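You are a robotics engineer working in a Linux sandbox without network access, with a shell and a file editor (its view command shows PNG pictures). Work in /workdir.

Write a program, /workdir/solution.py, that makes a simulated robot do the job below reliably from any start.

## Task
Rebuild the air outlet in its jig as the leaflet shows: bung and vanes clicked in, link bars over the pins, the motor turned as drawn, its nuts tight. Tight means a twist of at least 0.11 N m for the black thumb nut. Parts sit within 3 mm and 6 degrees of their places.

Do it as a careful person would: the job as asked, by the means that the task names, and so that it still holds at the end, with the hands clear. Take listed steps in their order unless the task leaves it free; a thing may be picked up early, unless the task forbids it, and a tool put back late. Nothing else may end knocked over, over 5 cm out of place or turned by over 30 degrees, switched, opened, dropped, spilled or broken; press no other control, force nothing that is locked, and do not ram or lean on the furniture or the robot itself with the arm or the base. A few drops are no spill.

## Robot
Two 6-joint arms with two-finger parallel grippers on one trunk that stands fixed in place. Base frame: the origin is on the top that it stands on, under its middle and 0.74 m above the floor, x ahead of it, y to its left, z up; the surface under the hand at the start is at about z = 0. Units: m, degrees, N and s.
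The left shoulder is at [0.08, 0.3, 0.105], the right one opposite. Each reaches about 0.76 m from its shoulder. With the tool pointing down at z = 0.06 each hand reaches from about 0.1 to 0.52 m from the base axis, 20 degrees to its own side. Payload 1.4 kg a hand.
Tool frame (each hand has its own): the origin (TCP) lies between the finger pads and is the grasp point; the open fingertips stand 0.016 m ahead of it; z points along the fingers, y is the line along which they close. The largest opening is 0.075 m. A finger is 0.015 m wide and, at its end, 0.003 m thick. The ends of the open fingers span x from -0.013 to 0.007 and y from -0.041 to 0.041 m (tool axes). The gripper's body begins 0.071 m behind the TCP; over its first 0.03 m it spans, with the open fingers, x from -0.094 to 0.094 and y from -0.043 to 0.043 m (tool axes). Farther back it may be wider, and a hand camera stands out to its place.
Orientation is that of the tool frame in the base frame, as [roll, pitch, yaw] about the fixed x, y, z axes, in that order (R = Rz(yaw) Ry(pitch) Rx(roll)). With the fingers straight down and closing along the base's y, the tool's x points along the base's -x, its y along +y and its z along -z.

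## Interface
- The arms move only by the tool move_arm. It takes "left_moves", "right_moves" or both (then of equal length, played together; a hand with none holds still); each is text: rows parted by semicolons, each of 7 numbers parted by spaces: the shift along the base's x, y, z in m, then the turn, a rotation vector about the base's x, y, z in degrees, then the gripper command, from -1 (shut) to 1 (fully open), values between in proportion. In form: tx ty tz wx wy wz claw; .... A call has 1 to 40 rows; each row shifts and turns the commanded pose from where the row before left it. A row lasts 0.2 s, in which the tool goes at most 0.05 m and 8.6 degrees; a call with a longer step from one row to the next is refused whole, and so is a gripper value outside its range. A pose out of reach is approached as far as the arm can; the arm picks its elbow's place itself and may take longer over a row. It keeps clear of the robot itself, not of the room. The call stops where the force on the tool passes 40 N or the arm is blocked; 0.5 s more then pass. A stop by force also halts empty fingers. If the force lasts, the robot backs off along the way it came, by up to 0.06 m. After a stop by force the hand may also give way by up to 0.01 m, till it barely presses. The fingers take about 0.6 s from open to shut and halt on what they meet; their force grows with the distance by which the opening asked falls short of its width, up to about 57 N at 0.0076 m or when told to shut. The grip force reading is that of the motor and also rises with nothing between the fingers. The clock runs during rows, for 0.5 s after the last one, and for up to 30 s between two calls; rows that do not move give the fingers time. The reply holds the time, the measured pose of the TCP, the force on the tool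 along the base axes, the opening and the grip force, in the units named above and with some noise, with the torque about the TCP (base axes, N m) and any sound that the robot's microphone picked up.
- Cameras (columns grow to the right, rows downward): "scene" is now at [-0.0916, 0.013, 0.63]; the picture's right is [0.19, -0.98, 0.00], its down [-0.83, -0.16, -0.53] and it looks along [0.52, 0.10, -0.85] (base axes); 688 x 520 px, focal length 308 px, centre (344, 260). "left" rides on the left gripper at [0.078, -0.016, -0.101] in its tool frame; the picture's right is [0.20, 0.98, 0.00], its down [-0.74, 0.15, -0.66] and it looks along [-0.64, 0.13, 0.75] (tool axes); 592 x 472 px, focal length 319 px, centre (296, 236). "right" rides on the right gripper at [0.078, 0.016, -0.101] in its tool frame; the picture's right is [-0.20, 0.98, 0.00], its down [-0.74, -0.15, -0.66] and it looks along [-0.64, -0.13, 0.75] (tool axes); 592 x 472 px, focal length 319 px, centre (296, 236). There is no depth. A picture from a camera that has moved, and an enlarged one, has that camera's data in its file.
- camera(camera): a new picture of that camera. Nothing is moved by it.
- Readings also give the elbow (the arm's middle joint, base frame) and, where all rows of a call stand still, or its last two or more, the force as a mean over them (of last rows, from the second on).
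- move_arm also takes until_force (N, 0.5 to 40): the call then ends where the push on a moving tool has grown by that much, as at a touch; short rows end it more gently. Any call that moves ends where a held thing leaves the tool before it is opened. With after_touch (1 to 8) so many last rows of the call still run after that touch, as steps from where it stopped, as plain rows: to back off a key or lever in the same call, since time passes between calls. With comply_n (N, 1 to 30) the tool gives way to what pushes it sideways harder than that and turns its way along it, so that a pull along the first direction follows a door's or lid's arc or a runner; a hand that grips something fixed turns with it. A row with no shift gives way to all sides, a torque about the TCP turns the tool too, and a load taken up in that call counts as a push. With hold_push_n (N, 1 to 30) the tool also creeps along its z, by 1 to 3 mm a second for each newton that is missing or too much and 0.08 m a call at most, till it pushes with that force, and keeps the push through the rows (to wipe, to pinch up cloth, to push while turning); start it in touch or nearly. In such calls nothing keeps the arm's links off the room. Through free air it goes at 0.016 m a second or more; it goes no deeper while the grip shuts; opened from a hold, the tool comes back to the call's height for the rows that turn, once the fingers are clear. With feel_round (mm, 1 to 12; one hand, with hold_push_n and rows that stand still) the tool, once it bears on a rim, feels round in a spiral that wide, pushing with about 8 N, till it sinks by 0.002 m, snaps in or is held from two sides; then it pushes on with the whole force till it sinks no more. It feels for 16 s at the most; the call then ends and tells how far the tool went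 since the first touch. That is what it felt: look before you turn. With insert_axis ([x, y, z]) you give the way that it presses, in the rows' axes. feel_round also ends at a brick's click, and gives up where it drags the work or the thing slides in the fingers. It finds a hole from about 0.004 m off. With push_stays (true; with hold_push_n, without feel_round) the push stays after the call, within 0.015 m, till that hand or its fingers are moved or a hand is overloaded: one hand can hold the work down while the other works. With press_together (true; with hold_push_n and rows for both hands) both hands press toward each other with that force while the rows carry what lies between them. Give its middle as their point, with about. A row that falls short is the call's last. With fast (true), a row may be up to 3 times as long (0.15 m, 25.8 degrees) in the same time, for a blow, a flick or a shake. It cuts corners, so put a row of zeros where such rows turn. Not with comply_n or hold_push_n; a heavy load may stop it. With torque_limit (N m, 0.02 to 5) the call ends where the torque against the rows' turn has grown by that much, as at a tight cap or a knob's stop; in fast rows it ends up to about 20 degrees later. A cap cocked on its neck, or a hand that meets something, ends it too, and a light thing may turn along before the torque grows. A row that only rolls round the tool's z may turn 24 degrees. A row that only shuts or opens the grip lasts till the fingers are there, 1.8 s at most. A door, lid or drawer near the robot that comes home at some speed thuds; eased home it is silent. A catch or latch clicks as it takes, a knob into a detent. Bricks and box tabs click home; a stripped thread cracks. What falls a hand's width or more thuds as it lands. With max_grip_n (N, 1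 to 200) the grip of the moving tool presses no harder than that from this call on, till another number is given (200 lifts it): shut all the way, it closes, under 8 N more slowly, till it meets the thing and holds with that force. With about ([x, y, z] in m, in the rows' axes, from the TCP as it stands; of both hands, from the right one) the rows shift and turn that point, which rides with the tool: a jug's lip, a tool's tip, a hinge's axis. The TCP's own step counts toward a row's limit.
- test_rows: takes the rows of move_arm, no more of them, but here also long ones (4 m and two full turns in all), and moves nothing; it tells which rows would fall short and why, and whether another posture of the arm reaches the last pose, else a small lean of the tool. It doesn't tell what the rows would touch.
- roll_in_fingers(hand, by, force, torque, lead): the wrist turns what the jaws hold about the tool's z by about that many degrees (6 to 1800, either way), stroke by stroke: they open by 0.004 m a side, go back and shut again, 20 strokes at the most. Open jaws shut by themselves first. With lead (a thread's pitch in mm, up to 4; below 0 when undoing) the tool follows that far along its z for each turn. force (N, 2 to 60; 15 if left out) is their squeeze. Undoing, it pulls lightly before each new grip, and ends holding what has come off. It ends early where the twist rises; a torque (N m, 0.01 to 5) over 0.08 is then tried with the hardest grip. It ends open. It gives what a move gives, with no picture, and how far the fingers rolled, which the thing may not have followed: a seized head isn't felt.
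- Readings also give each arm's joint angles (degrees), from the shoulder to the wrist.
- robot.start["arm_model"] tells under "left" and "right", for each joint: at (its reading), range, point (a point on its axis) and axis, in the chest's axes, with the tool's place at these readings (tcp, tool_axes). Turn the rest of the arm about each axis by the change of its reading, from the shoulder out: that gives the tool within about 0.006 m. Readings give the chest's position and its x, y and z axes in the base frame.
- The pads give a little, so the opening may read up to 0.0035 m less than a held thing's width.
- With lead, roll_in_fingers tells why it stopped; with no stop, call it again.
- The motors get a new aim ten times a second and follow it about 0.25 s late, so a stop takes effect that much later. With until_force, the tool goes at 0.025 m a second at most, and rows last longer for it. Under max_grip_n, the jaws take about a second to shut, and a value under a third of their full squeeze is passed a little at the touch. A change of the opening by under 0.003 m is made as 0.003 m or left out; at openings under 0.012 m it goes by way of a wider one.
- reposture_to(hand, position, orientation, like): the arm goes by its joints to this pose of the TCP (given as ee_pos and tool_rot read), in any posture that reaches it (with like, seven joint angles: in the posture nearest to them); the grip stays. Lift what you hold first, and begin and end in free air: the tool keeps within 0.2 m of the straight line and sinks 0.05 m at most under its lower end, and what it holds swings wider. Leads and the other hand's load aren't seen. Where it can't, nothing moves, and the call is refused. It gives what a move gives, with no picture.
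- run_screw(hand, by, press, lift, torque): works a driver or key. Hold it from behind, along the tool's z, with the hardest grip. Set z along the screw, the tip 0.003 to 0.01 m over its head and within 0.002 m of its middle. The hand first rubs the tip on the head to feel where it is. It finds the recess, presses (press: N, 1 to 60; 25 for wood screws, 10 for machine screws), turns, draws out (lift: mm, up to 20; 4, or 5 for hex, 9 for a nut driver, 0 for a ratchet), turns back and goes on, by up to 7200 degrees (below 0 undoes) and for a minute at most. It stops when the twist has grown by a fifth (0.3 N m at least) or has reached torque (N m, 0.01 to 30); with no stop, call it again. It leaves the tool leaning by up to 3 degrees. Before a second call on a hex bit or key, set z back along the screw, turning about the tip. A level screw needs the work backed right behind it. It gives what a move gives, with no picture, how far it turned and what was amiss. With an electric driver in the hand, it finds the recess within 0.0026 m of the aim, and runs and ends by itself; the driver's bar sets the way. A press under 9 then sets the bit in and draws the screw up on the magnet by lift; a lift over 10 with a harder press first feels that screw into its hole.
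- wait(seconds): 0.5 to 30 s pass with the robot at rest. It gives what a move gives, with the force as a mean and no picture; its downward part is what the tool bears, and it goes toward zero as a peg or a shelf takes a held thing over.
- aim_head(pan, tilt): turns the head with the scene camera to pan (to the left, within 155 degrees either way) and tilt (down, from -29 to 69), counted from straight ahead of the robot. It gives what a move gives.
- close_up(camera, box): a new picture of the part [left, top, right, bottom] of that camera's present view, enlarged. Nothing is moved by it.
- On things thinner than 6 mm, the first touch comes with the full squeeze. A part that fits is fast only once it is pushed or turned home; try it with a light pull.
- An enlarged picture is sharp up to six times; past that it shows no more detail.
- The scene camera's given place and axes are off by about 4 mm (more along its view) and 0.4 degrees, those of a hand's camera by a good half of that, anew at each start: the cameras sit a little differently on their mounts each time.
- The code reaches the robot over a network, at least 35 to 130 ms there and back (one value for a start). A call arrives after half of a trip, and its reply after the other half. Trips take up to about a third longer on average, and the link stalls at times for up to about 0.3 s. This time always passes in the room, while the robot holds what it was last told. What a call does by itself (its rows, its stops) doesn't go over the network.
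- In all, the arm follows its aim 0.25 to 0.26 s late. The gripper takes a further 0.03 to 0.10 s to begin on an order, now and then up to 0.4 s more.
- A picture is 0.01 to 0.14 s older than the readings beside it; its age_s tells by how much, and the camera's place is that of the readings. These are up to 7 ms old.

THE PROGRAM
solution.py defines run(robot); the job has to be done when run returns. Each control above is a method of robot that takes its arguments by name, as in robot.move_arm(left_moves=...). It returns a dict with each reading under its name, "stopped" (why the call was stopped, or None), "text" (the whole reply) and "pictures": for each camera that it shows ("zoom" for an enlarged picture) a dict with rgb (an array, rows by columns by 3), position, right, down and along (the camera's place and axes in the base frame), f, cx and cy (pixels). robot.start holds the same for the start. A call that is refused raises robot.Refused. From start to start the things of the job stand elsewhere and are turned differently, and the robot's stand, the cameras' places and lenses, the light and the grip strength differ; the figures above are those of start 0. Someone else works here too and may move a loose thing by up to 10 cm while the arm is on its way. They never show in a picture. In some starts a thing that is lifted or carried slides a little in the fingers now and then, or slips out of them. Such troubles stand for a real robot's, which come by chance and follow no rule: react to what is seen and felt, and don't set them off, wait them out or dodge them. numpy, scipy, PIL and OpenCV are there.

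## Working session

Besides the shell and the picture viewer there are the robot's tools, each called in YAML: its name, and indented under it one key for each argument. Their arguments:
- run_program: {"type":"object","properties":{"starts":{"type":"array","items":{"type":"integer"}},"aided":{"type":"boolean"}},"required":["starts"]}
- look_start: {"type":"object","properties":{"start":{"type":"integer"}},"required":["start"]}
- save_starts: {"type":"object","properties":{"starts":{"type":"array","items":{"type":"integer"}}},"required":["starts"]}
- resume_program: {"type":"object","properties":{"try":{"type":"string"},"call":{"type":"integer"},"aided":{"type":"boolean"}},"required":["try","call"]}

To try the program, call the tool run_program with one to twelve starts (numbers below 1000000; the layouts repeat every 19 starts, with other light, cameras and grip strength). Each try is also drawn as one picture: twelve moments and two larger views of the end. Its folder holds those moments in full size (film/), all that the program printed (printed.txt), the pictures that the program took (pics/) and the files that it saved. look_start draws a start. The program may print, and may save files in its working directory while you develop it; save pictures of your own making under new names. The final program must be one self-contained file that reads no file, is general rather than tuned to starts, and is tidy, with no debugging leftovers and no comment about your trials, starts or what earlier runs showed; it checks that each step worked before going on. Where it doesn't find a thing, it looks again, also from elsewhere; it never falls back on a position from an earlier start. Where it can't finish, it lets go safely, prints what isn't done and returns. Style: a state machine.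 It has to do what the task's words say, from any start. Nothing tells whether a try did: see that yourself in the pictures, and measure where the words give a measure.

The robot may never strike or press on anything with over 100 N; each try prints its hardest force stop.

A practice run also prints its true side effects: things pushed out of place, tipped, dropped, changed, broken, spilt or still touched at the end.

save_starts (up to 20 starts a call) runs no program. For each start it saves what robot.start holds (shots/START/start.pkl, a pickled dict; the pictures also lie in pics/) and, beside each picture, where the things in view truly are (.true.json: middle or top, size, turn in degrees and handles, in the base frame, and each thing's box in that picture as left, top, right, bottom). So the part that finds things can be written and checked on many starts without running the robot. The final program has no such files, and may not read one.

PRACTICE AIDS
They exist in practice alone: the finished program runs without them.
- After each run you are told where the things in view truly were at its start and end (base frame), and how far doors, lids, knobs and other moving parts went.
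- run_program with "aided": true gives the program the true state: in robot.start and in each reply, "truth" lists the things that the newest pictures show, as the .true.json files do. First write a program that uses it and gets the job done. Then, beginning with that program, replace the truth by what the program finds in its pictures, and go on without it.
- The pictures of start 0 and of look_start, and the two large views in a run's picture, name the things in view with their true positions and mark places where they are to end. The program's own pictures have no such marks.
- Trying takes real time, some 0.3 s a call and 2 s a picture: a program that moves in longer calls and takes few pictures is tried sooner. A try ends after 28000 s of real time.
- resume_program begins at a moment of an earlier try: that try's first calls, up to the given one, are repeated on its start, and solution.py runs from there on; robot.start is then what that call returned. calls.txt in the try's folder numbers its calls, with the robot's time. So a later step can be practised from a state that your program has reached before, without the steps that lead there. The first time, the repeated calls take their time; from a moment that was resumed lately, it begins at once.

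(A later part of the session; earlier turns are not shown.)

```bash
cd /workdir; cat src/j_job.py
```

```text
# -------------------------------------------------------------------------- the job

class Hold:
    """A part between the pads.  They centre and square it; in their plane it may shift and turn."""

    def __init__(self, arm, grasp, thing):
        self.arm, self.grasp, self.thing = arm, grasp, thing
        self.pads = inv(grasp.pose) @ grasp.pads
        free = self.freedoms()
        away = as_six(inv(arm.tool() @ self.pads) @ thing.pose @ grasp.pads)
        self.pose = self.pads @ offset(free @ np.linalg.lstsq(free, away, rcond=None)[0]) @ inv(grasp.pads)

    def freedoms(self):
        """The motions that the pads allow, in their axes: up, level, a tilt, and a spin of what is round."""
        up = unit(self.arm.tool()[2, :3] * (1, 0, 1))
        spin = self.grasp.pads[2, :3] * (not self.grasp.flat and not self.thing.kind.round)
        return block_diag(np.c_[up, np.cross(EY, up)], np.c_[EY, spin])

    def doubt(self, up, level, tilt):
        """Covariance in the part's axes of such motions (mm, degrees)."""
        free = self.freedoms() * (up * MM, level * MM, tilt * DEG, max(tilt, 2) * DEG)
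        change = adjoint(inv(self.pose) @ self.pads)
        return change @ (free @ free.T + spread(0.1, 0.4, 0.1, 0.7, 0.1, 0.7)) @ change.T

    def placed(self):
        return self.arm.tool() @ self.pose

    def firm(self):
        return self.arm.gap > 0.45 * self.grasp.width

    def balls(self):
        points = apply(self.pose, self.thing.kind.dots)
        return np.c_[points, np.full(len(points), 2 * MM)]


class Step:
    """One line of the leaflet, and how far it has got."""

    def __init__(self, name, kind, seat):
        self.name, self.kind, self.seat = name, kind, seat
        self.thing, self.done = None, False
        self.setbacks = self.effort = 0
        self.twists, self.drags = [], [0.05]


class State(Enum):
    SURVEY = auto()
    CHOOSE = auto()
    FIND = auto()
    PLAN = auto()
    PICK = auto()
    SET_DOWN = auto()
    INSERT = auto()
    FEEL = auto()
    PRESS = auto()
    RELEASE = auto()
    CHECK = auto()
    REACH_NUT = auto()
    WIND = auto()
    CHECK_NUT = auto()
    RECOVER = auto()
    FINISH = auto()
    DONE = auto()


class Job:
    """The state machine.  Each state is the method of its name, which returns the next state."""

    PARK = np.array([0, -25, 95, 70, 90, 0]) * DEG
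    MOST_SETBACKS, MOST_STATES = 8, 110
    SPIRAL = 2.2 * MM * np.array([(0, 0), (0, 1), (1, 1), (1, 0), (1, -1), (0, -1), (-1, -1), (-1, 0), (-1, 1), (0, 0),
                                  (1, 0), (2, 0.5), (2, -0.5), (1, 0), (-1, 0), (-2, -0.5), (-2, 0.5), (-1, 0), (0, 0)])
    NUT_GRASP, NUT_OPENING = hand((0, 0, 29 * MM)), 42 * MM
    NUT_SQUEEZE, TIGHT = 45, 0.2

    def __init__(self, robot):
        self.robot = robot
        self.arms = [Arm(robot, side) for side in ("left", "right")]
        self.eyes = {arm: Eye(robot, arm.side, arm) for arm in self.arms}
        self.scene = Eye(robot, "scene")
        self.world = World()
        self.scout = Scout(self.world, self.arms)
        self.steps = [Step(*step) for step in LEAFLET_STEPS]
        self.step, self.arm = self.steps[0], self.arms[0]
        self.move = self.hold = None
        self.views = {arm: [] for arm in self.arms}

    def run(self):
        state = State.SURVEY
        while state is not State.DONE:
            self.step.effort += 1
            if self.step.effort > self.MOST_STATES or self.step.setbacks >= self.MOST_SETBACKS:
                state = State.FINISH
            try:
                state = getattr(self, state.name.lower())()
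            except (Setback, self.robot.Refused) as trouble:
                print("%s, %s: %s" % (self.step.name, state.name.lower(), trouble))
                self.step.setbacks += 1
                self.arm.mishaps.append(self.arm.true_angles())
                state = State.RECOVER

    # -- getting about

    @property
    def eye(self):
        return self.eyes[self.arm]

    @property
    def seat(self):
        return self.world.frame @ self.step.seat

    def space(self, arm, without=(), parked=True, caution=1.0):
        other, = (a for a in self.arms if a is not arm)
        return Space(self.world, arm, other, self.PARK if parked else other.true_angles(), without, caution)

    def travel(self, posture):
        """Takes the working arm, with what it holds, to a posture.  If it is hemmed in, it goes back as it came."""
        arm, hold = self.arm, self.hold
        space = self.space(arm, [hold.thing] if hold else [], parked=False)
        while (way := space.route(posture, arm.gap, hold.balls() if hold else Space.NO_LOAD)) is None:
            if not arm.trail:
                raise Setback("the %s arm finds no clear way" % arm.side)
            arm.travel([arm.true_angles(), arm.trail.pop()])
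        arm.travel(way)
        arm.trail = list(way[1:][-2:])
        if hold and not hold.firm():
            raise Setback("the part has slipped out")

    def back_off(self):
        """Draws the empty hand back along its fingers or, failing that, upward."""
        tool = self.arm.tool()
        for goal in (tool @ shift(z=-0.03), shift(z=0.03) @ tool):
            with suppress(Setback, self.robot.Refused):
                self.arm.steer(goal, 8 * MM, free=False)
                return

    def use(self, arm):
        """Makes an arm the working one; the other gets out of its way."""
        if arm is not self.arm and np.abs(self.arm.true_angles() - self.PARK).max() > 6 * DEG:
            self.travel(self.PARK)
        self.arm = arm

    def best_view(self, arm, points, weights):
        """The new viewpoint from which an arm sees the most of some points, and how much that is."""
        eye, q = self.eyes[arm], self.space(arm).viewpoints()
        cameras = arm.chain.tool(q) @ eye.mount
        seen = (points - cameras[:, None, :3, 3]) @ cameras[:, :3, :3]
        pixels = eye.whole.project(seen)
        shown = eye.whole.shows(pixels, 10) & (eye.whole.sample(pixels, eye.whole.covered)[..., 0] == 0)
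        worth = (shown * sharpness(seen, eye.whole.f)) @ weights
        for before in self.views[arm]:
            worth *= 1 - np.exp(-np.sum((q - before) ** 2, 1) / (45 * DEG) ** 2)
        return worth.max(), q[worth.argmax()]

    def look_from(self, arm, posture):
        self.use(arm)
        self.views[arm].append(posture)
        self.travel(posture)
        return self.scout.survey(self.eye)

    def search(self, found, most):
        """Looks at ever new parts of the table till something is found."""
        world = self.world
        for _ in range(most):
            if found():
                break
            cells = world.inside(world.CELLS, 0.03)
            worth, posture, arm = max(((*self.best_view(arm, world.CELLS[cells], world.interest[cells]), arm)
                                       for arm in self.arms), key=lambda view: view[0] * (1 + (view[2] is self.arm)))
            self.look_from(arm, posture)
        return found()

    # -- the states

    def survey(self):
        """Finds the frame, learns both arms' errors from it, and finds the other things."""
        world = self.world
        self.scout.survey(self.scene)
        for arm in self.arms:
            self.arm = arm
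            self.travel(self.PARK)
            self.eye.find_mount()
        self.scout.survey(self.scene)
        if not self.search(lambda: world.frame is not None, 8):
            raise Setback("the frame is not found")
        marks = apply(world.frame, spots((0,), np.linspace(-225, 225, 16), DECK)[0])
        for arm in self.arms:
            framed = (self.look_from(arm, self.best_view(arm, marks, np.ones(len(marks)))[1]) for _ in range(7))
            if not all(any(framed) for _ in range(4)):
                raise Setback("the %s camera does not find the frame" % arm.side)
        self.search(lambda: not world.lost(), 10)
        return State.CHOOSE

    def choose(self):
        """Takes up the first step that isn't done, with the leftmost part of its kind."""
        steps = [step for step in self.steps if not step.done]
        if not steps:
            return State.FINISH
        step = self.step = steps[0]
        if not step.thing:
            for arm in self.arms:
                arm.mishaps.clear()
            taken = [other.thing for other in self.steps]
            step.thing = max((thing for thing in self.world.things if thing.kind is step.kind and thing not in taken),
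                             key=lambda thing: -1 if thing.pose is None else thing.pose[1, 3])
        return State.PLAN

    def find(self):
        """Looks for the part where it may be, then everywhere."""
        world, thing = self.world, self.step.thing
        self.views = {arm: [] for arm in self.arms}
        self.scout.survey(self.eye)
        if not self.search(lambda: thing.pose is not None, 6):
            world.interest[:], thing.strayed = 1, True
            self.scout.survey(self.scene)
            if not self.search(lambda: thing.pose is not None, 12):
                raise Setback("it is not found")
        return State.PLAN

    def plan(self):
        thing, hold = self.step.thing, self.hold
        if thing.pose is None:
            return State.FIND
        if thing.fitted:
            return State.REACH_NUT if self.step.twists else State.CHECK
        for caution in (1, 0.4, -0.2, -1):
            spaces = [self.space(arm, [thing], caution=caution) for arm in self.arms]
            self.move = plan_move(self.world, spaces, thing, self.seat, hold)
            if self.move:
                break
        else:
            if not hold:
                self.world.forget(thing.board or thing, thing.middle)
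            raise Setback("no hand can bring it to its place")
        if hold:
            return State.INSERT if self.move.final else State.SET_DOWN
        thing.pose = thing.pose @ self.move.taken
        return State.PICK

    def pick(self):
        thing, grasp, arm = self.step.thing, self.move.grasp, self.move.arm
        planned = thing.pose
        self.use(arm)
        self.travel(arm.postures(standoff(planned @ grasp.pose)))
        arm.grip(grasp.opening)
        if not self.scout.check(self.eye, thing, 0.03, 7, 7, 4, 3, 3, 7, flip=True):
            return self.miss()
        if not close_to(thing.pose, planned, 8 * MM, 8 * DEG):
            return State.PLAN
        arm.steer(thing.pose @ grasp.pose @ shift(z=-0.016), 0.01)
        if not self.scout.check(self.eye, thing, 0.018, 1.5, 1.5, 1.5, 1, 1, 2):
            arm.steer(standoff(thing.pose @ grasp.pose), 0.01)
            return self.miss()
        arm.approach(thing.pose @ grasp.pose, 0.012 * arm.tool()[:3, 2], 1.8 * MM, 2 * DEG)
        if not close_to(arm.tool(), thing.pose @ grasp.pose, 3.5 * MM, 4 * DEG):
            raise Setback("the hand does not get round it")
        arm.grip(0)
        if arm.gap < 0.45 * grasp.width:
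            thing.board = None
            self.world.forget(thing, thing.middle)
            raise Setback("the fingers shut on nothing")
        if not -3.5 * MM < arm.gap - grasp.width < 1.5 * MM:
            raise Setback("the fingers shut to %.1f mm" % (arm.gap / MM))
        self.hold, thing.board, arm.clicked = Hold(arm, grasp, thing), None, False
        if self.move.final and thing.kind.sits(thing.pose, self.seat, 4.5 * MM, 6 * DEG):
            return State.PRESS
        arm.steer(shift(z=0.02) @ arm.tool(), free=False)
        return State.INSERT if self.move.final else State.SET_DOWN

    def miss(self):
        """The part is not where it was: it has to be looked for."""
        thing = self.step.thing
        print("%s: it is not where it was" % self.step.name)
        self.step.setbacks += 0.5
        thing.fitted = False
        self.world.forget(thing.board or thing, thing.middle)
        return State.FIND

    def look_at_load(self, *doubts):
        """Takes a picture of the held part and what is under it, and notes how it lies in the hand.

        The doubts are tried in turn; one that is wider counts only if it gives a better fit.
        """
        hold, eye = self.hold, self.eye
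        kind = hold.thing.kind
        picture = eye.look(kind.around(hold.placed(), max(0.015, 0.05 - kind.size / 2)))
        whole = picture.cover
        picture.cover += kind.model.shape.mute().at(inv(eye.mount) @ hold.pose)
        framed = self.scout.take_bearings(eye, picture, [hold.thing])
        picture.cover = whole
        fits = [locate(kind.model, picture, inv(eye.mount) @ hold.pose, hold.doubt(*doubt)) for doubt in doubts]
        fit = fits[np.argmax([fit.support + 0.5 * fit.colour - 0.045 * k for k, fit in enumerate(fits)])]
        if fit.support > 0.5:
            hold.pose = eye.mount @ fit.pose
        return framed

    def set_down(self):
        arm, hold, put = self.arm, self.hold, self.move.put
        self.travel(arm.postures(shift(z=0.025) @ put @ inv(hold.pose)))
        self.look_at_load((1, 1, 1.5), (5, 1.5, 4), (8, 6, 12))
        arm.steer(put @ inv(hold.pose), 4 * MM, free=False)
        arm.press(put @ inv(hold.pose), -3 * EZ)
        return State.RELEASE

    def height(self):
        """How far the held part is over its seat."""
        return self.hold.placed()[2, 3] - self.move.put[2, 3]

    def aside(self):
        """How far the held part is beside its seat."""
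        return np.linalg.norm((self.hold.placed() - self.move.put)[:2, 3])

    def insert(self):
        """Brings the part over its seat, lines it up by sight, and lowers it."""
        arm, hold, put, entry = self.arm, self.hold, self.move.put, self.step.kind.entry
        self.travel(arm.postures(shift(z=entry + 0.014) @ put @ inv(hold.pose)))
        self.look_at_load((1, 1, 1.5), (5, 1.5, 4), (8, 6, 12))
        over = shift(z=entry + 0.004) @ put
        arm.steer(over @ inv(hold.pose))
        if not self.look_at_load((0.7, 0.7, 1), (5, 1.5, 4)) and not self.scout.take_bearings(
                self.eye, self.eye.look(), [hold.thing]):
            raise Setback("the frame is not seen")
        arm.approach(over @ inv(hold.pose), -0.009 * EZ, np.array([1, 0.9, 4]) * MM, 1.2 * DEG, 2)
        arm.steer(shift(z=0.002) @ put @ inv(hold.pose), 3 * MM, free=False)
        arm.press(arm.tool(), -4 * EZ, put[:3, 3])
        return State.FEEL if self.height() > 0.5 * entry else State.PRESS

    def feel(self):
        """Slides the part about on the rim that it stands on, till it sinks."""
        arm, hold, put = self.arm, self.hold, self.move.put
        rim = self.height()
        for point in self.SPIRAL[:10 if self.step.kind is NUTS else None]:
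            goal = shift(*point, self.height()) @ put
            force = 2 * unit((goal - hold.placed())[:3, 3]) - 5 * EZ
            arm.steer(goal @ inv(hold.pose), 1.2 * MM, free=False, rest=1,
                      give=arm.give(arm.true_angles(), force, goal[:3, 3]))
            rim = max(rim, self.height())
            if self.height() < rim - 3.5 * MM:
                break
        return State.PRESS

    def press(self):
        """Pushes the part home, harder and harder; if it stays high, it is lifted for a new try."""
        arm, hold, kind = self.arm, self.hold, self.step.kind
        home = arm.tool()
        for force in range(5, kind.push + 1, 4):
            if arm.clicked or (not kind.clicks and self.height() < 0.5 * MM):
                break
            home[2, 3] = arm.tool()[2, 3] - np.clip(self.height(), None, 3 * MM)
            try:
                arm.press(home, -force * EZ, self.move.put[:3, 3])
            except Stopped:
                break
        for _ in range(1 if self.height() < 2.5 * MM else 2):
            home[2, 3] = arm.tool()[2, 3] - min(self.height(), 0)
            arm.press(home, np.zeros(3))
        if not hold.firm():
            raise Setback("the part has slipped out")
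        touch, aside = self.height(), self.aside()
        if (touch > 2.5 * MM or aside > 6 * MM) and not (kind.clicks and arm.clicked):
            arm.steer(shift(z=kind.entry + 0.005 - min(touch, 0)) @ arm.tool(), free=False)
            hold.pose = inv(arm.tool()) @ shift(z=min(kind.entry - touch, 0)) @ hold.placed()
            raise Setback("it stands %.0f mm over its seat and %.0f mm beside it" % (touch / MM, aside / MM))
        if kind.clicks and not arm.clicked:
            print("%s: no click was heard" % self.step.name)
        hold.thing.fitted = True
        return State.RELEASE

    def release(self):
        hold, self.hold = self.hold, None
        hold.thing.pose = self.move.put
        self.arm.grip(hold.grasp.opening)
        self.back_off()
        return State.PLAN

    def check(self):
        """Looks whether the part sits where it should."""
        step, thing, seat = self.step, self.step.thing, self.move.put
        clicked = step.kind.clicks and self.arm.clicked
        for margin in (0.025, 0.07):
            seen = self.scout.check(self.eye, thing, margin, 1, 1, 2, 1.5, 1.5, 1.5)
            if seen and step.kind.sits(thing.pose, seat, np.array([3, 3, 5.5 if step.kind is NUTS else 3]) * MM, 6 * DEG):
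                break
        else:
            thing.fitted = clicked
            if not clicked and not seen:
                return self.miss()
            if not clicked:
                raise Setback("it does not sit in its place")
            print("%s: it clicked in, but the picture does not bear that out" % step.name)
        if step.kind is NUTS:
            return State.REACH_NUT
        thing.pose, thing.fast, step.done = seat, step.kind.clicks, True
        return State.CHOOSE

    def nut_tools(self, angles, rise=0.0):
        """Tool poses round the nut, turned so far from the arm's line to it."""
        x, y, z = self.seat[:3, 3]
        bearing = np.arctan2(y - self.arm.chain.points[0, 1], x - self.arm.chain.points[0, 0])
        return flat_pose(x, y, z + rise, bearing + np.asarray(angles) * DEG) @ self.NUT_GRASP

    def swing(self, start, end, sink=0.0, **options):
        angles = np.linspace(start, end, int(abs(end - start) / 7.5) + 2)[1:]
        self.arm.follow(self.arm.postures(self.nut_tools(angles, -sink)), **options)

    def reach_nut(self):
        """Brings the nearer hand down round the nut, wound up for a stroke."""
        self.use(min(self.arms, key=lambda arm: np.linalg.norm(arm.chain.points[0] - self.seat[:3, 3])))
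        arm = self.arm
        self.travel(arm.postures(self.nut_tools(90, 0.03)))
        arm.grip(self.NUT_OPENING)
        self.scout.take_bearings(self.eye, self.eye.look())
        arm.approach(self.nut_tools(90, 0.016), -0.012 * EZ, 3.5 * MM, 3 * DEG)
        arm.steer(self.nut_tools(90), free=False)
        return State.WIND

    def wind(self):
        """Gives the nut a stroke: half a turn, or a short one once it resists.

        It is tight when, in two strokes, the twist less the wrist's own drag was well over what is asked.
        """
        arm, step = self.arm, self.step
        arm.grip(0, max_grip_n=self.NUT_SQUEEZE if len(step.twists) < 18 else 200)
        if arm.gap < 8 * MM:
            step.twists, step.thing.fitted = [], False
        if abs(arm.gap - 17 * MM) > 2.5 * MM:
            raise Setback("the fingers shut to %.1f mm" % (arm.gap / MM))
        end = 45 if step.twists and step.twists[-1] > self.TIGHT / 2 else -90
        try:
            self.swing(90, end, 1.5 * MM, free=False, rest=1, torque_limit=self.TIGHT)
            step.twists.append(arm.torque[2] - np.median(step.drags))
        except Stopped:
            rolled_off = arm.gap < 8 * MM
            step.twists.append(self.TIGHT * (0.9 if rolled_off else 1))
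        arm.grip(self.NUT_OPENING, max_grip_n=200)
        if sum(twist >= self.TIGHT for twist in step.twists) >= 2:
            return State.CHECK_NUT
        self.swing(wrap(yaw_of(arm.tool()) - yaw_of(self.nut_tools(0))) / DEG, 90)
        step.drags.append(-arm.torque[2])
        return State.WIND

    def check_nut(self):
        """Looks whether the nut resists because it is down, not because it jams on the way."""
        nut = self.step.thing
        self.back_off()
        nut.pose = down = shift(z=-THREAD * MM) @ self.seat
        self.scout.take_bearings(self.eye, self.eye.look())
        if self.scout.check(self.eye, nut, 0.05, 0.5, 0.5, 2, 0.7, 0.7, 0.1) and nut.pose[2, 3] > down[2, 3] + 2.7 * MM:
            self.step.twists = [0] * len(self.step.twists)
            raise Setback("it stands %.1f mm high" % ((nut.pose - down)[2, 3] / MM))
        nut.pose, self.step.done = down, True
        return State.CHOOSE

    def recover(self):
        """Gets the hand free after a setback, and goes on from what is known."""
        arm, hold = self.arm, self.hold
        if hold:
            there = self.aside() < 0.012
            if hold.firm():
                return State.PRESS if there and self.move.final and self.height() < 3 * MM else State.PLAN
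            self.hold, hold.thing.pose, hold.thing.strayed = None, self.move.put, True
            if not there:
                self.world.forget(hold.thing, hold.placed()[:3, 3])
        with suppress(Setback, self.robot.Refused):
            if arm.claw == -1:
                arm.grip(arm.gap + 0.02, max_grip_n=200)
        if arm.tool()[2, 3] < 0.085:
            self.back_off()
        return State.CHOOSE if self.world.frame is not None else State.SURVEY

    def let_go(self):
        """Lowers what the hand holds till it rests on something, and opens the hand."""
        arm, hold, self.hold = self.arm, self.hold, None
        if hold:
            low = apply(hold.placed(), hold.thing.kind.corners)[:, 2].min()
            with suppress(Setback, self.robot.Refused):
                arm.steer(shift(z=-low) @ arm.tool(), free=False, until_force=6)
            hold.thing.pose = hold.placed()
        self.recover()

    def finish(self):
        """Lets go, takes the hands away and tells what isn't done."""
        self.let_go()
        for arm in [self.arm] + self.arms:
            try:
                self.use(arm)
                self.travel(self.PARK)
            except (Setback, self.robot.Refused) as trouble:
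                print("the %s arm is not parked: %s" % (arm.side, trouble))
        left = [step.name for step in self.steps if not step.done]
        print("Not done: " + ", ".join(left) if left else "The outlet is rebuilt.")
        return State.DONE


def run(robot):
    Job(robot).run()
```

```bash
cd /workdir; cat src/f_kinds.py src/g_world.py
```

```text
# ----------------------------------------------------- kinds of things, ways to hold them

def hand(point, yaw=0.0, tilt=0.0):
    """A tool pose that points down, but for a tilt ahead about the line along which it closes."""
    return pose(point, rot(EZ * yaw) @ rot(-EY * tilt) @ np.diag([-1.0, 1.0, -1.0]))


class Grasp:
    """The pads meet at a point of the part, some depth ahead of the TCP (mm, degrees)."""

    def __init__(self, point, depth, yaw, tilt, width, cost, roll=0, flat=True):
        self.width, self.cost, self.flat = width * MM, cost, flat
        self.pads = pose(np.multiply(point, MM)) @ turn(EX, roll * DEG) @ hand((0, 0, 0), yaw * DEG, tilt * DEG)
        self.pose = self.pads @ shift(z=-depth * MM)
        self.opening = np.clip(self.width + 18 * MM, 34 * MM, OPEN)

    def spares(self, shape):
        """Whether the shut fingers keep off a shape of the part."""
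        balls = finger_balls(self.width)
        return shape.distance(apply(self.pose, balls[:, :3]), balls[:, 3]).min() > 1 * MM


class Kind:
    """What is known beforehand of a kind of thing.

    downs: the ways in which it can lie, the usual one first.  turns: how many turns about
    its z look alike.  entry: how far over its seat it first meets the work.  push: the most
    that it is pushed home with (N).  plain: the share of its outline that a good view shows.
    """

    def __init__(self, name, model, count, downs=(-EZ,), turns=1, grasps=(), entry=0.0, push=0, clicks=False,
                 plain=0.76):
        self.name, self.model, self.count, self.push, self.clicks, self.plain = name, model, count, push, clicks, plain
        self.grasps, self.entry, self.round = list(grasps), entry * MM, turns > 2
        self.symmetries = flat_pose(0, 0, 0, np.arange(turns) * 2 * np.pi / turns)
        corners = model.shape.triangles.reshape(-1, 3)
        self.corners = corners[ConvexHull(corners).vertices]
        self.dots = np.r_[dots(model.shape, 50)[0], self.corners[::len(self.corners) // 16 + 1]]
        self.middle, self.size = (corners.min(0) + corners.max(0)) / 2, np.ptp(corners, axis=0).max()
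        self.rests = []
        for down in unit(downs):
            axis = EY if abs(down[2]) > 0.99 else unit(np.cross(down, -EZ))
            rest = turn(axis, np.arccos(-down[2]))
            self.rests.append(shift(*-apply(rest, self.middle)[:2], -apply(rest, self.corners)[:, 2].min()) @ rest)

    def squared(self, placed):
        """The pose of a round thing spun till its y is level."""
        return placed @ turn(EZ, np.arctan2(placed[2, 1], placed[2, 0])) if self.round else placed

    def sits(self, placed, seat, distance, angle):
        """Whether a pose is near a seat, in any of the turns that look alike."""
        if self.round:
            placed = placed @ turn(EZ, -yaw_of(inv(seat) @ placed))
        return any(close_to(placed @ alike, seat, distance, angle) for alike in self.symmetries)

    def laid(self, placed):
        """The pose turned into one of the ways to lie, if it is nearly in one."""
        for rest in self.rests:
            up = self.squared(placed)[:3, :3] @ rest[2, :3]
            if up[2] > np.cos(6 * DEG):
                middle = apply(placed, self.middle)
                return pose(middle, rot(np.cross(up, EZ))) @ pose(-middle) @ placed
        return placed

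    def doubt(self, placed, *values):
        """Covariance in own axes of errors of the middle along and about the base's axes (mm, degrees)."""
        change = adjoint(pose(self.middle))
        return change @ spread(*values, of=placed) @ change.T

    def around(self, placed, margin):
        """Points that enclose the thing with a margin."""
        ways = np.r_[np.eye(3), -np.eye(3)]
        return (apply(placed, self.corners)[:, None] + margin * ways).reshape(-1, 3)


def loaded_rack(holders):
    vanes = [("black|grey", 2, dots(join(BLADE.at(t) for t in holders), 60))] if holders else []
    return Model(RACK.shape + join(VANE_BODY.at(t) for t in holders), *RACK.patches, *vanes)


TILTS = list(range(-180, 180, 15))
FRAMES = Kind("frame", FRAME, 1)
LEAFLETS = Kind("leaflet", LEAFLET, 1)
RACKS = Kind("vane board", loaded_rack(HOLDERS), 2)
RAIL_BOARDS = Kind("link board", RAILS, 1, turns=2)
TRAYS = Kind("motor board", TRAY, 1)
BUNGS = Kind("bung", BUNG, 1, (-EZ, (-4, 0, 1), (-2, 0, -1), EZ), 24,
             [Grasp((0, 0, 21), 11, 0, t, 16, abs(t - 7.5) / 30, flat=False) for t in TILTS], 10.6, 33, True)
VANES = Kind("vane", VANE, 8, ((0, 14, 1), (0, -14, 1)), 1,
             [Grasp((-4, 0, 39), 7, yaw, t, 3.2, abs(t - 12) / 25 + yaw / 180)
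              for yaw in (0, 180) for t in range(-20, 51, 5)], 10.4, 29, True)
BARS = Kind("link bar", BAR, 2, (-EZ,), 2,
            [Grasp((0, y, 5.5 + abs(t) / 25), 12, -90, t, 12, abs(t - 5) / 30 + abs(y - 3) / 25)
             for y in (3, -35, 41) for t in range(-25, 46, 10)], 14, 13, plain=0.92)
MOTORS = Kind("motor", MOTOR, 1, (-EZ, EZ), 1,
              [Grasp((0, -2.9, 19.5), 11, yaw, t, 40.7, abs(t) / 30) for yaw in (0, 180) for t in range(-24, 41, 8)]
              + [grasp for yaw in range(0, 360, 12) for t in range(-24, 41, 8)
                 if (grasp := Grasp((0, 0, 19.5), 11, yaw, t, 35, 1 + abs(t) / 30, flat=False)).spares(PLUG + EARS)],
              14.2, 9, plain=0.6)
NUTS = Kind("nut", NUT, 2, (-EX, EZ, -EZ), 24,
            [Grasp((0, 0, 18.5), 11, 0, t, 18, 0, flat=False) for t in TILTS + [-48, -51, -54, -67, 132, 129, 126, 113]]
            + [Grasp((0, 0, 11.5), 11, 0, t, 23, 2, roll) for roll in (90, -90) for t in (0, 7.5)], 9.3, 5)
BOARD_KINDS = (RACKS, RAIL_BOARDS, TRAYS)
KINDS = (FRAMES, LEAFLETS, *BOARD_KINDS, BARS, MOTORS, BUNGS, NUTS, VANES)

# The leaflet's steps, in their order: what goes where in the frame's axes.
# A nut is put on where its thread begins, and wound down from there.
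THREAD = 3.5
LEAFLET_STEPS = (
    [("drain bung", BUNGS, shift(*np.r_[DRAIN, DECK - 10.6] * MM))]
    + [("vane %d" % (k + 1), VANES, shift(0, y * MM, DECK * MM)) for k, y in enumerate(SLOTS)]
    + [("link bar %d" % (k + 1), BARS, shift(PIN * MM, np.mean(SLOTS[4 * k:4 * k + 4]) * MM, (DECK + 40) * MM))
       for k in (0, 1)]
    + [("motor", MOTORS, shift(*np.r_[WELL, DECK - 11] * MM))]
    + [("nut %d" % (k + 1), NUTS, shift(x * MM, WELL[1] * MM, (DECK + EAR - 11 + THREAD) * MM))
       for k, x in enumerate(STUDS)])

# ------------------------------------------------------------------------ the world

class Thing:
    """Something on the table; its pose is None while it isn't known.

    A vane that still stands on its board knows that board and its holder there.
    What has strayed may lie in any way.
    """

    def __init__(self, kind, board=None, holder=None):
        self.kind, self.board, self.holder = kind, board, holder
        self.pose = None
        self.fitted = self.fast = self.strayed = False

    @property
    def middle(self):
        return apply(self.pose, self.kind.middle)

    def shape(self):
        return (RACK if self.kind is RACKS else self.kind.model).shape.at(self.pose)


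class World:
    """The things of the job, and a map of the table in cells."""

    CELL = 0.02
    XS, YS = np.arange(0.02, 0.85, CELL), np.arange(-0.96, 0.97, CELL)
    CELLS = np.stack([*np.meshgrid(XS, YS, indexing="ij"), np.zeros((len(XS), len(YS)))], -1)
    LEVELS = np.array([0, 5, 8, 17, DECK]) * MM

    def __init__(self):
        self.things = [Thing(kind) for kind in KINDS if kind is not VANES for _ in range(kind.count)]
        self.things += [Thing(VANES, board, holder) for board in self.lost(RACKS) for holder in HOLDERS]
        self.table, self.bare = np.zeros((2,) + self.CELLS.shape[:2], bool)
        self.interest = np.ones(self.table.shape)

    def known(self, *kinds):
        return [thing for thing in self.things if thing.kind in (kinds or KINDS) and thing.pose is not None]

    def lost(self, *kinds):
        return [thing for thing in self.things if thing.kind in (kinds or KINDS) and thing.pose is None
                and not thing.board]

    @property
    def frame(self):
        return self.things[0].pose

    def clicked_in(self):
        return [thing for thing in self.things if thing.fast]

    def model(self, thing):
        """What a thing looks like: the frame with what is fast in it, a board with the vanes still on it."""
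        if thing.kind is FRAMES and self.clicked_in():
            parts = join(part.shape() for part in self.clicked_in()).at(inv(thing.pose))
            return Model(FRAME.shape + parts, *FRAME.patches)
        if thing.kind is RACKS:
            return loaded_rack([vane.holder for vane in self.things if vane.board is thing])
        return thing.kind.model

    def shapes(self, without=(), near=None, within=0.2):
        """The known things as obstacles; given a point, only those round it."""
        return join(thing.shape().mute() for thing in self.known() if thing not in without and (
            near is None or np.linalg.norm(thing.middle - near) < within + thing.kind.size / 2))

    def move(self, thing, placed):
        """Gives a thing its pose, or None, and with a board the vanes on it."""
        thing.pose = placed
        for vane in self.things:
            if vane.board is thing:
                vane.pose = None if placed is None else placed @ vane.holder

    def admit(self, thing, placed):
        """Puts a thing where it was seen, unless another stands there.  Parts within a board were misjudged."""
        kind = thing.kind
        shape, middle = kind.model.shape.at(placed), apply(placed, kind.middle)
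        if any(np.linalg.norm(other.middle - middle) < min(0.025 + 0.1 * kind.size, 0.035)
               for other in self.known(kind)):
            return False
        rivals = [other for other in self.known() if not other.board
                  and min(shape.distance(apply(other.pose, other.kind.dots)).min(),
                          other.shape().distance(apply(placed, kind.dots)).min()) < -3 * MM]
        if kind.grasps and rivals:
            return False
        for other in rivals:
            if not other.fitted and other.kind is not FRAMES:
                self.move(other, None)
        self.move(thing, placed)
        return True

    def forget(self, thing, round_):
        """Notes that a thing is not where it was, and must be somewhere round a point."""
        self.move(thing, None)
        thing.strayed = True
        self.interest = 0.02 + np.exp(-0.5 * np.sum((self.CELLS - round_)[..., :2] ** 2, 2) / 0.1 ** 2)

    def settle(self, kind, placed, eye):
        """Moves a pose along the line of sight till it rests on what is under it."""
        placed = kind.laid(kind.squared(placed))
        way = apply(placed, kind.middle) - eye
        low = apply(placed, kind.corners)[:, 2].min()
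        ground = join(thing.shape() for thing in self.known(FRAMES, *BOARD_KINDS))
        for height in sorted(self.LEVELS, key=lambda z: abs(z - low)) if kind.grasps else [0]:
            moved = pose(way * (height - low) / way[2]) @ placed
            gap = ground.distance(apply(moved, kind.dots)).min()
            if not kind.grasps or (gap > -2 * MM and (height == 0 or gap < 2 * MM)):
                return moved
        return placed

    def walls(self):
        """How far the table is known to reach: ahead, to the right and to the left."""
        xs, ys = (values[self.table.sum(axis) >= 5] for axis, values in ((1, self.XS), (0, self.YS)))
        return xs.max(initial=0.66), ys.min(initial=-0.46), ys.max(initial=0.46)

    def inside(self, points, margin=0.08):
        """Which points lie on the table, or so little beyond what is known of it."""
        far, right, left = self.walls()
        x, y = points[..., 0], points[..., 1]
        return (x > 0.01) & (x < far + margin) & (y > right - margin) & (y < left + margin)

    def note_table(self, picture):
        """Notes which cells a picture shows, and which of them as bare table."""
        seen = apply(inv(picture.pose), self.CELLS)
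        pixels = picture.project(seen)
        shown = picture.shows(pixels, 3) & (picture.sample(pixels, picture.covered)[..., 0] == 0)
        shown &= np.linalg.norm(seen, axis=2) < picture.f / 250
        table = shown & (picture.sample(pixels, picture.colour("table", 1))[..., 0] > 0.7)
        self.table |= table
        self.bare = np.where(shown, table, self.bare)
        self.interest *= 1 - 0.9 * shown * sharpness(seen, picture.f)

    def free_spots(self, without):
        """Middles of bare patches of the table, with the room round each."""
        points = self.CELLS + (0, 0, 0.004)
        gone = without.shape().distance(points) < 0.015
        room = np.minimum(ndimage.distance_transform_edt(np.pad(self.bare | gone, 1))[1:-1, 1:-1] * self.CELL,
                          self.shapes([without]).distance(points, most=0.12))
        return self.CELLS[room > 0.055], room[room > 0.055]


def sharpness(seen, f):
    """How well a camera makes out small things at some points in its axes, from 0 to 1."""
    return np.minimum(1, (f / 850 / np.linalg.norm(seen, axis=-1)) ** 3)
```

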